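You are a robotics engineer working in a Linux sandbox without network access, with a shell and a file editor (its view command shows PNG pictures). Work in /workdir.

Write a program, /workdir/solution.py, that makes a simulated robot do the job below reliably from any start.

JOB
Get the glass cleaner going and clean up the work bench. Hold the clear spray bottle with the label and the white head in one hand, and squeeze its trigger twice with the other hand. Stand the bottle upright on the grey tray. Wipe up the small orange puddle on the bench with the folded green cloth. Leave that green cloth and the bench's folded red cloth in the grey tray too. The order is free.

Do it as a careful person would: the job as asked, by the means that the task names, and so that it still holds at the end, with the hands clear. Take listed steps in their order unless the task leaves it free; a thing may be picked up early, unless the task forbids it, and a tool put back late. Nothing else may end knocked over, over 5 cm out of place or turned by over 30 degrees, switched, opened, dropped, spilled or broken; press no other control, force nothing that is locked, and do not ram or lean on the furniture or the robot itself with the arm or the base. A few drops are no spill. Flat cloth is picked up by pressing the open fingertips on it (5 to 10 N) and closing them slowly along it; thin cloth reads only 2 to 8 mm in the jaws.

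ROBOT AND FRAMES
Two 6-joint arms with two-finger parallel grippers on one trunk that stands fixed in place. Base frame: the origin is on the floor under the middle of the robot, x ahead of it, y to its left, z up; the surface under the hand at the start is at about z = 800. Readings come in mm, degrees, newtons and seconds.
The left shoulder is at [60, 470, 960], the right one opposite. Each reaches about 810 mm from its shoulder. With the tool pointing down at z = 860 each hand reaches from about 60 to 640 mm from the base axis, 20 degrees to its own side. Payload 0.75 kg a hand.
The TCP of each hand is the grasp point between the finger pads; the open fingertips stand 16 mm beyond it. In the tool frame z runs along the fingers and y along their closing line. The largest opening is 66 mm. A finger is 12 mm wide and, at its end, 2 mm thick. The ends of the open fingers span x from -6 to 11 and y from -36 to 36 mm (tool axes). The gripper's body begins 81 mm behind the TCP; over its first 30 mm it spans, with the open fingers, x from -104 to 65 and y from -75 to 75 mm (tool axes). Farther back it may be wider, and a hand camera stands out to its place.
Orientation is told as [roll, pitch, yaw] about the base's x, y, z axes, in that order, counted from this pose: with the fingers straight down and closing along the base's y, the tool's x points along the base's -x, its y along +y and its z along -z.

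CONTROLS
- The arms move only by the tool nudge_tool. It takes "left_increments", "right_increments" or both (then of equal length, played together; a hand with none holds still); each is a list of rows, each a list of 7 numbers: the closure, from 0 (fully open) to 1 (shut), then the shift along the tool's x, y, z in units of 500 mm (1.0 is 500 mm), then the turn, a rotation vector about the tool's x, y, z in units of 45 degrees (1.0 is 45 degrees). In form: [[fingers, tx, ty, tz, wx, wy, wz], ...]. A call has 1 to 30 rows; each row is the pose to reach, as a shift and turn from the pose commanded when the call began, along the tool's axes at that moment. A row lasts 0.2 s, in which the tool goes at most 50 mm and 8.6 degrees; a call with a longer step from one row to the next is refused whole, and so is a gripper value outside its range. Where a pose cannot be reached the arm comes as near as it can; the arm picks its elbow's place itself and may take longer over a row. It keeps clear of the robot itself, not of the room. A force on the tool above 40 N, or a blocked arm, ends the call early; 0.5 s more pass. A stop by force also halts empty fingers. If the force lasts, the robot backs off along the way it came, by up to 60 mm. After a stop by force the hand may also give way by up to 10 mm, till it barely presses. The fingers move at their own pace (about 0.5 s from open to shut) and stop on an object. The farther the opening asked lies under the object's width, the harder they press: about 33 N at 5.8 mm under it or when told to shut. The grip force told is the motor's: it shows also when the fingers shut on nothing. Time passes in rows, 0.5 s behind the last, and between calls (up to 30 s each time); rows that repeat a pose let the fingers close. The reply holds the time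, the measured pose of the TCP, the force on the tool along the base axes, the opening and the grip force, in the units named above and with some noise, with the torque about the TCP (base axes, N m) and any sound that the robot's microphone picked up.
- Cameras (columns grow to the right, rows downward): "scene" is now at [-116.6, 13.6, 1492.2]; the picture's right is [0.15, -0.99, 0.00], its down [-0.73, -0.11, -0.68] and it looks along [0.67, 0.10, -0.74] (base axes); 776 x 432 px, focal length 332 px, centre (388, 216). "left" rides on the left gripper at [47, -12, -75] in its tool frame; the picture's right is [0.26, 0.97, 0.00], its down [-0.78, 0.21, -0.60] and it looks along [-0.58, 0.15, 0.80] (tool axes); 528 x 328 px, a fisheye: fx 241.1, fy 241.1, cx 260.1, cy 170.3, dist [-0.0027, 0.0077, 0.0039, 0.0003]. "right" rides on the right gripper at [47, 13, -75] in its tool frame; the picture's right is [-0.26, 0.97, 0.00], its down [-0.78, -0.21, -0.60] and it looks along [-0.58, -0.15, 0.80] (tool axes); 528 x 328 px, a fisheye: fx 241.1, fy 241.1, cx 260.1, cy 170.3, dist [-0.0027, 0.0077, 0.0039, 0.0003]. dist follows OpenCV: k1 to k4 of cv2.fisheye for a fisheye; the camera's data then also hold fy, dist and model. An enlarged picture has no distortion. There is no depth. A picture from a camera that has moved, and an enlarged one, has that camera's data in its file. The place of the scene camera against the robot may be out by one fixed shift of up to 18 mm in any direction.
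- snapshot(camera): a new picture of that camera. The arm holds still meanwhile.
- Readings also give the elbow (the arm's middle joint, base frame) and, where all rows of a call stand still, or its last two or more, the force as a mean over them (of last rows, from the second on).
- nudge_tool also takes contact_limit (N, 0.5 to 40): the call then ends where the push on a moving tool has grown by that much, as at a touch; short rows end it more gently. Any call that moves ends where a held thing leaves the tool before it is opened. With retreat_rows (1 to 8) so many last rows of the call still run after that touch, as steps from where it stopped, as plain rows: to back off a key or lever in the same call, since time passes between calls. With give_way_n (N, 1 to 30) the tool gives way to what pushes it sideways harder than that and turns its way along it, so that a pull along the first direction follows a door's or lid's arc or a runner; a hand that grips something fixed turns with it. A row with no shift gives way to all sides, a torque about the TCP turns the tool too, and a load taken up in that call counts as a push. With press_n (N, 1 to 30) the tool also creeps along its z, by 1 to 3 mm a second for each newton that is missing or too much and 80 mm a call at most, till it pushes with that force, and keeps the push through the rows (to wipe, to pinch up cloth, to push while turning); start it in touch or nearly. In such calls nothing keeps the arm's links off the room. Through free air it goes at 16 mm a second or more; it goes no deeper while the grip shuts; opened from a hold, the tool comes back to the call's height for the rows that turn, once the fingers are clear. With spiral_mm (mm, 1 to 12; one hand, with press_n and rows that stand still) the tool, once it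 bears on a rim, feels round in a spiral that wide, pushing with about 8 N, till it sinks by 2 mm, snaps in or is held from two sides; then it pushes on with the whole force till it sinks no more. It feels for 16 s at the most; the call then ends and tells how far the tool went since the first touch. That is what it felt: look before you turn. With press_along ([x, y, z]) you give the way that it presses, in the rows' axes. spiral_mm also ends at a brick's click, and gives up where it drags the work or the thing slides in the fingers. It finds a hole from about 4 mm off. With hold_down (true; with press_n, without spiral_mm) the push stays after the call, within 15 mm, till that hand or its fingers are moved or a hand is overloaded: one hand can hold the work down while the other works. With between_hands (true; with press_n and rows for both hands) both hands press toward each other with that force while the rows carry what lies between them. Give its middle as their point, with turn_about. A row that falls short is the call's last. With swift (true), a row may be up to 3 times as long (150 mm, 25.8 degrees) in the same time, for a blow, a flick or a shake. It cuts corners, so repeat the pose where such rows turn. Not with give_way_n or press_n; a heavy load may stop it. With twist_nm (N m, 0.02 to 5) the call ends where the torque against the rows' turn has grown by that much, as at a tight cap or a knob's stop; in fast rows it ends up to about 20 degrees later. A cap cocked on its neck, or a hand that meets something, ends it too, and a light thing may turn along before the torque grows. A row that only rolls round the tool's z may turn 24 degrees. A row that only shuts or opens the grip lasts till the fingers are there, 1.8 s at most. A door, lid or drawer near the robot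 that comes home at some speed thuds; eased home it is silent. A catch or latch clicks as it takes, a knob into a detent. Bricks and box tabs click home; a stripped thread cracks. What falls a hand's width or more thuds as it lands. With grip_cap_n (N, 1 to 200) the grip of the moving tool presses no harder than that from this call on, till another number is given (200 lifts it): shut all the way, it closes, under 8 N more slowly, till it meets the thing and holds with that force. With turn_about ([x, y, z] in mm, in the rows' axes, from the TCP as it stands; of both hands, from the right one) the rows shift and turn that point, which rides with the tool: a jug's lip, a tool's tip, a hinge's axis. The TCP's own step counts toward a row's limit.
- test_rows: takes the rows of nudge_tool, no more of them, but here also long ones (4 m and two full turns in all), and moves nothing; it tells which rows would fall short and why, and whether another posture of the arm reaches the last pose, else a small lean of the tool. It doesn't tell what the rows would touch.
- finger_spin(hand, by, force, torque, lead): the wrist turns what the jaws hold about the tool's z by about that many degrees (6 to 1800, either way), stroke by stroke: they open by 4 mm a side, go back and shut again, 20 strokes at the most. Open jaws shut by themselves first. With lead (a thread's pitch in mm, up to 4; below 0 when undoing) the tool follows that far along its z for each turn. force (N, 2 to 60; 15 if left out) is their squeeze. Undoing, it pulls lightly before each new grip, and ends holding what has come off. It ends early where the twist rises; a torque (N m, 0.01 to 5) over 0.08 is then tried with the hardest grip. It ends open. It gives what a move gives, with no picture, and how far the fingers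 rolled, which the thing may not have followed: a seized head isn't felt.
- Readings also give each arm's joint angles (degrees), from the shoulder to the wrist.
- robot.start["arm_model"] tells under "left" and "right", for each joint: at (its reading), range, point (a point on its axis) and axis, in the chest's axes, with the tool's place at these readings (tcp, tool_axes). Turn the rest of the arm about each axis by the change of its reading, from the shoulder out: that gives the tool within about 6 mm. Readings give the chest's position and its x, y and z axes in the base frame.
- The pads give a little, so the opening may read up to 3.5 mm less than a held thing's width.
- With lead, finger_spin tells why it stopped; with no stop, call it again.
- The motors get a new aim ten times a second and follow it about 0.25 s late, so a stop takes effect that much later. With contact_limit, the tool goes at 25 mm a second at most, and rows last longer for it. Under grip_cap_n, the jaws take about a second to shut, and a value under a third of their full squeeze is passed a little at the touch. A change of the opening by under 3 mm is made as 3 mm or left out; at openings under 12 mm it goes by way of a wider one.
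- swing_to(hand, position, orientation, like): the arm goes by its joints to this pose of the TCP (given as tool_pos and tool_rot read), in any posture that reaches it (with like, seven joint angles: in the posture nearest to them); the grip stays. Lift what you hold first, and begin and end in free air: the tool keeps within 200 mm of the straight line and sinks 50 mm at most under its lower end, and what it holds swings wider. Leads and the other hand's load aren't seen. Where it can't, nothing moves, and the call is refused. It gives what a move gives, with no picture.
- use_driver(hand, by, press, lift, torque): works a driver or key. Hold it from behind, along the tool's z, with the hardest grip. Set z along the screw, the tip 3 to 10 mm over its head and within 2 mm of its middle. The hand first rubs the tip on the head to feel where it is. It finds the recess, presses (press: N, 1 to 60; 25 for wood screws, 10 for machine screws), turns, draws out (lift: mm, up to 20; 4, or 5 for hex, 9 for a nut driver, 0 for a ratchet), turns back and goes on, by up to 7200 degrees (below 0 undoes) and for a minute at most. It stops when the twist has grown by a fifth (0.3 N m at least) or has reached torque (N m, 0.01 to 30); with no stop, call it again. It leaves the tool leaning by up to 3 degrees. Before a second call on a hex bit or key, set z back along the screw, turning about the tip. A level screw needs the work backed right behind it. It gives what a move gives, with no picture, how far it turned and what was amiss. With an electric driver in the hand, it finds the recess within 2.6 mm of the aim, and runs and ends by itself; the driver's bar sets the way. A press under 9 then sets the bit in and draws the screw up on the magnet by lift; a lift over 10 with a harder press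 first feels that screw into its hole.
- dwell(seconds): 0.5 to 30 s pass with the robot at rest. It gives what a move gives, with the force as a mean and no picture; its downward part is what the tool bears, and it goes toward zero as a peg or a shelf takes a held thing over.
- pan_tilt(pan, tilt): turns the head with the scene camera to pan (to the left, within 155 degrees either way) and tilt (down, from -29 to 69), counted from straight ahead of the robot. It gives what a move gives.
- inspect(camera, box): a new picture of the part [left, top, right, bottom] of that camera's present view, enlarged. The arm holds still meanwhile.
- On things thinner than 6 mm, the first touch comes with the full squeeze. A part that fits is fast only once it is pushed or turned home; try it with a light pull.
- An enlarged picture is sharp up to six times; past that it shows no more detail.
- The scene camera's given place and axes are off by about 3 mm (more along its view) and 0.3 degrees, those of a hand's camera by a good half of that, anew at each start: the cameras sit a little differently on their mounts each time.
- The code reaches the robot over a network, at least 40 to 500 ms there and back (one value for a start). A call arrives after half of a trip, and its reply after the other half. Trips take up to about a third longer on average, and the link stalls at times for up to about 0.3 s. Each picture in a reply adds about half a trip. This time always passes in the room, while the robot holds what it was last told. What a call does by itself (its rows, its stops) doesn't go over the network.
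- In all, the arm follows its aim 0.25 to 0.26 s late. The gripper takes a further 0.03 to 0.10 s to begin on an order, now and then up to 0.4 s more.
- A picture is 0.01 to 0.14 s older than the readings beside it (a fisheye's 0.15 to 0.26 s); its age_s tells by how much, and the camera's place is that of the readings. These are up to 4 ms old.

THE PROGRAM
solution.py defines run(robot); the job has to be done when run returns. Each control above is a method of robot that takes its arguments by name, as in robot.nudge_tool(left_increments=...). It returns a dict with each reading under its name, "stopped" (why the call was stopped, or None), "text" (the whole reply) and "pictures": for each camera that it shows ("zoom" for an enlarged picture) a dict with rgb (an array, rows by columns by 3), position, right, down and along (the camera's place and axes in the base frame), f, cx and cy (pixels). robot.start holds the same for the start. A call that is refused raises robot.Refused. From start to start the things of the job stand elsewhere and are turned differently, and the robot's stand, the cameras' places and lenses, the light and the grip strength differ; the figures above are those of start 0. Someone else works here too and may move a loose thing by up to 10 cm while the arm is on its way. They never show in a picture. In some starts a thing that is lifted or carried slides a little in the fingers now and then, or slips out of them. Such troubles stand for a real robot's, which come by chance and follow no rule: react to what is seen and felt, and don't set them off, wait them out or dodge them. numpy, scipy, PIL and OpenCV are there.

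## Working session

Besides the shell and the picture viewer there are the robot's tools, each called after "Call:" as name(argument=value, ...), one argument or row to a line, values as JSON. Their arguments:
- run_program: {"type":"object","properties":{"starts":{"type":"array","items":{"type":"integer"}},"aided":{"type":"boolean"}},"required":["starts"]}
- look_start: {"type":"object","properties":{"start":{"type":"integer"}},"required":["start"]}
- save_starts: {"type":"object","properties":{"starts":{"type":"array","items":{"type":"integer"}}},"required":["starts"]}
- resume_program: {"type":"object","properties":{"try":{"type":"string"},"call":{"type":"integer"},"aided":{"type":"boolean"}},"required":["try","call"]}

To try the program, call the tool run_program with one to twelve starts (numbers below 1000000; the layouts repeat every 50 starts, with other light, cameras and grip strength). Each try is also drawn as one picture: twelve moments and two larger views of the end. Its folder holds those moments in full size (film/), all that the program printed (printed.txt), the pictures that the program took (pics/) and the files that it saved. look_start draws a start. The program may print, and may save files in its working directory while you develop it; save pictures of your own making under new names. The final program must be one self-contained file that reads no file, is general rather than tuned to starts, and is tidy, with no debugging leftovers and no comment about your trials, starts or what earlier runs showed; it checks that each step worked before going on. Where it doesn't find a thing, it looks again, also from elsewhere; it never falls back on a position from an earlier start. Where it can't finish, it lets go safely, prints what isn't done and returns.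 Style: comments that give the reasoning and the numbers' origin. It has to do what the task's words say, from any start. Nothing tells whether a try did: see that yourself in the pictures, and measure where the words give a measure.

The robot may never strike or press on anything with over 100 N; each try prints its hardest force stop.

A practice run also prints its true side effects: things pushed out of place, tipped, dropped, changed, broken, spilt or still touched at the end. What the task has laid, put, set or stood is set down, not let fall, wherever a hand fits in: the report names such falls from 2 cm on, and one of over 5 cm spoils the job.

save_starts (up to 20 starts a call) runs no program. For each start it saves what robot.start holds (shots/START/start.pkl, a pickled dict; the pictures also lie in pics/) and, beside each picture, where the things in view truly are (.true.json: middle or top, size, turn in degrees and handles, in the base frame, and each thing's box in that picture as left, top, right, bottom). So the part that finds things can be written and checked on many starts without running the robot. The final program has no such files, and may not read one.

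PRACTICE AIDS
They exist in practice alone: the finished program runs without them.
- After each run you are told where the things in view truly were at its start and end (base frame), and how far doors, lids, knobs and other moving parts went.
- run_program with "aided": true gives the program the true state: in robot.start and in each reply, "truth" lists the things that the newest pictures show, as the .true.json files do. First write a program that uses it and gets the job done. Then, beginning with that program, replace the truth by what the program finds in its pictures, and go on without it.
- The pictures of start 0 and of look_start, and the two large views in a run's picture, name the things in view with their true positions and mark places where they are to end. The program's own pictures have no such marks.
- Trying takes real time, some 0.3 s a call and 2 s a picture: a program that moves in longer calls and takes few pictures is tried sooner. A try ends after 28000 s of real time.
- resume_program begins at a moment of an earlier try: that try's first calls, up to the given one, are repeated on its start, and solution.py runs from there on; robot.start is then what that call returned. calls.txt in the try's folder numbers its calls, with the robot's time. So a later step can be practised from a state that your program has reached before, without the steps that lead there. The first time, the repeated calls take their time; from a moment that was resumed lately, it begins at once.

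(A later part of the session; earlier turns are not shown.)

View /workdir/tmp/c.png

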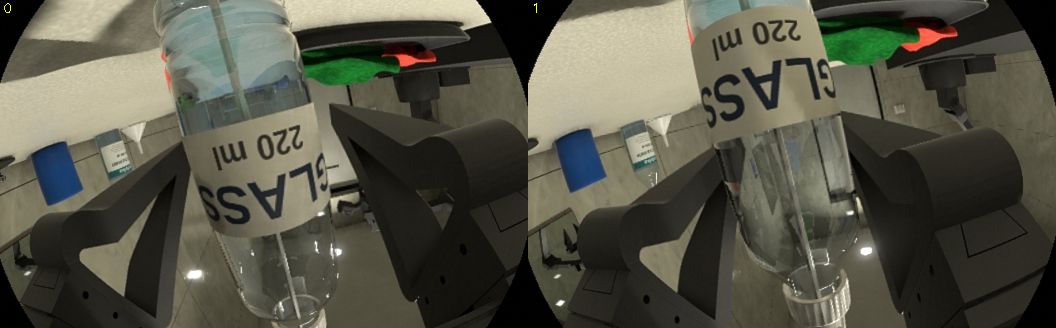

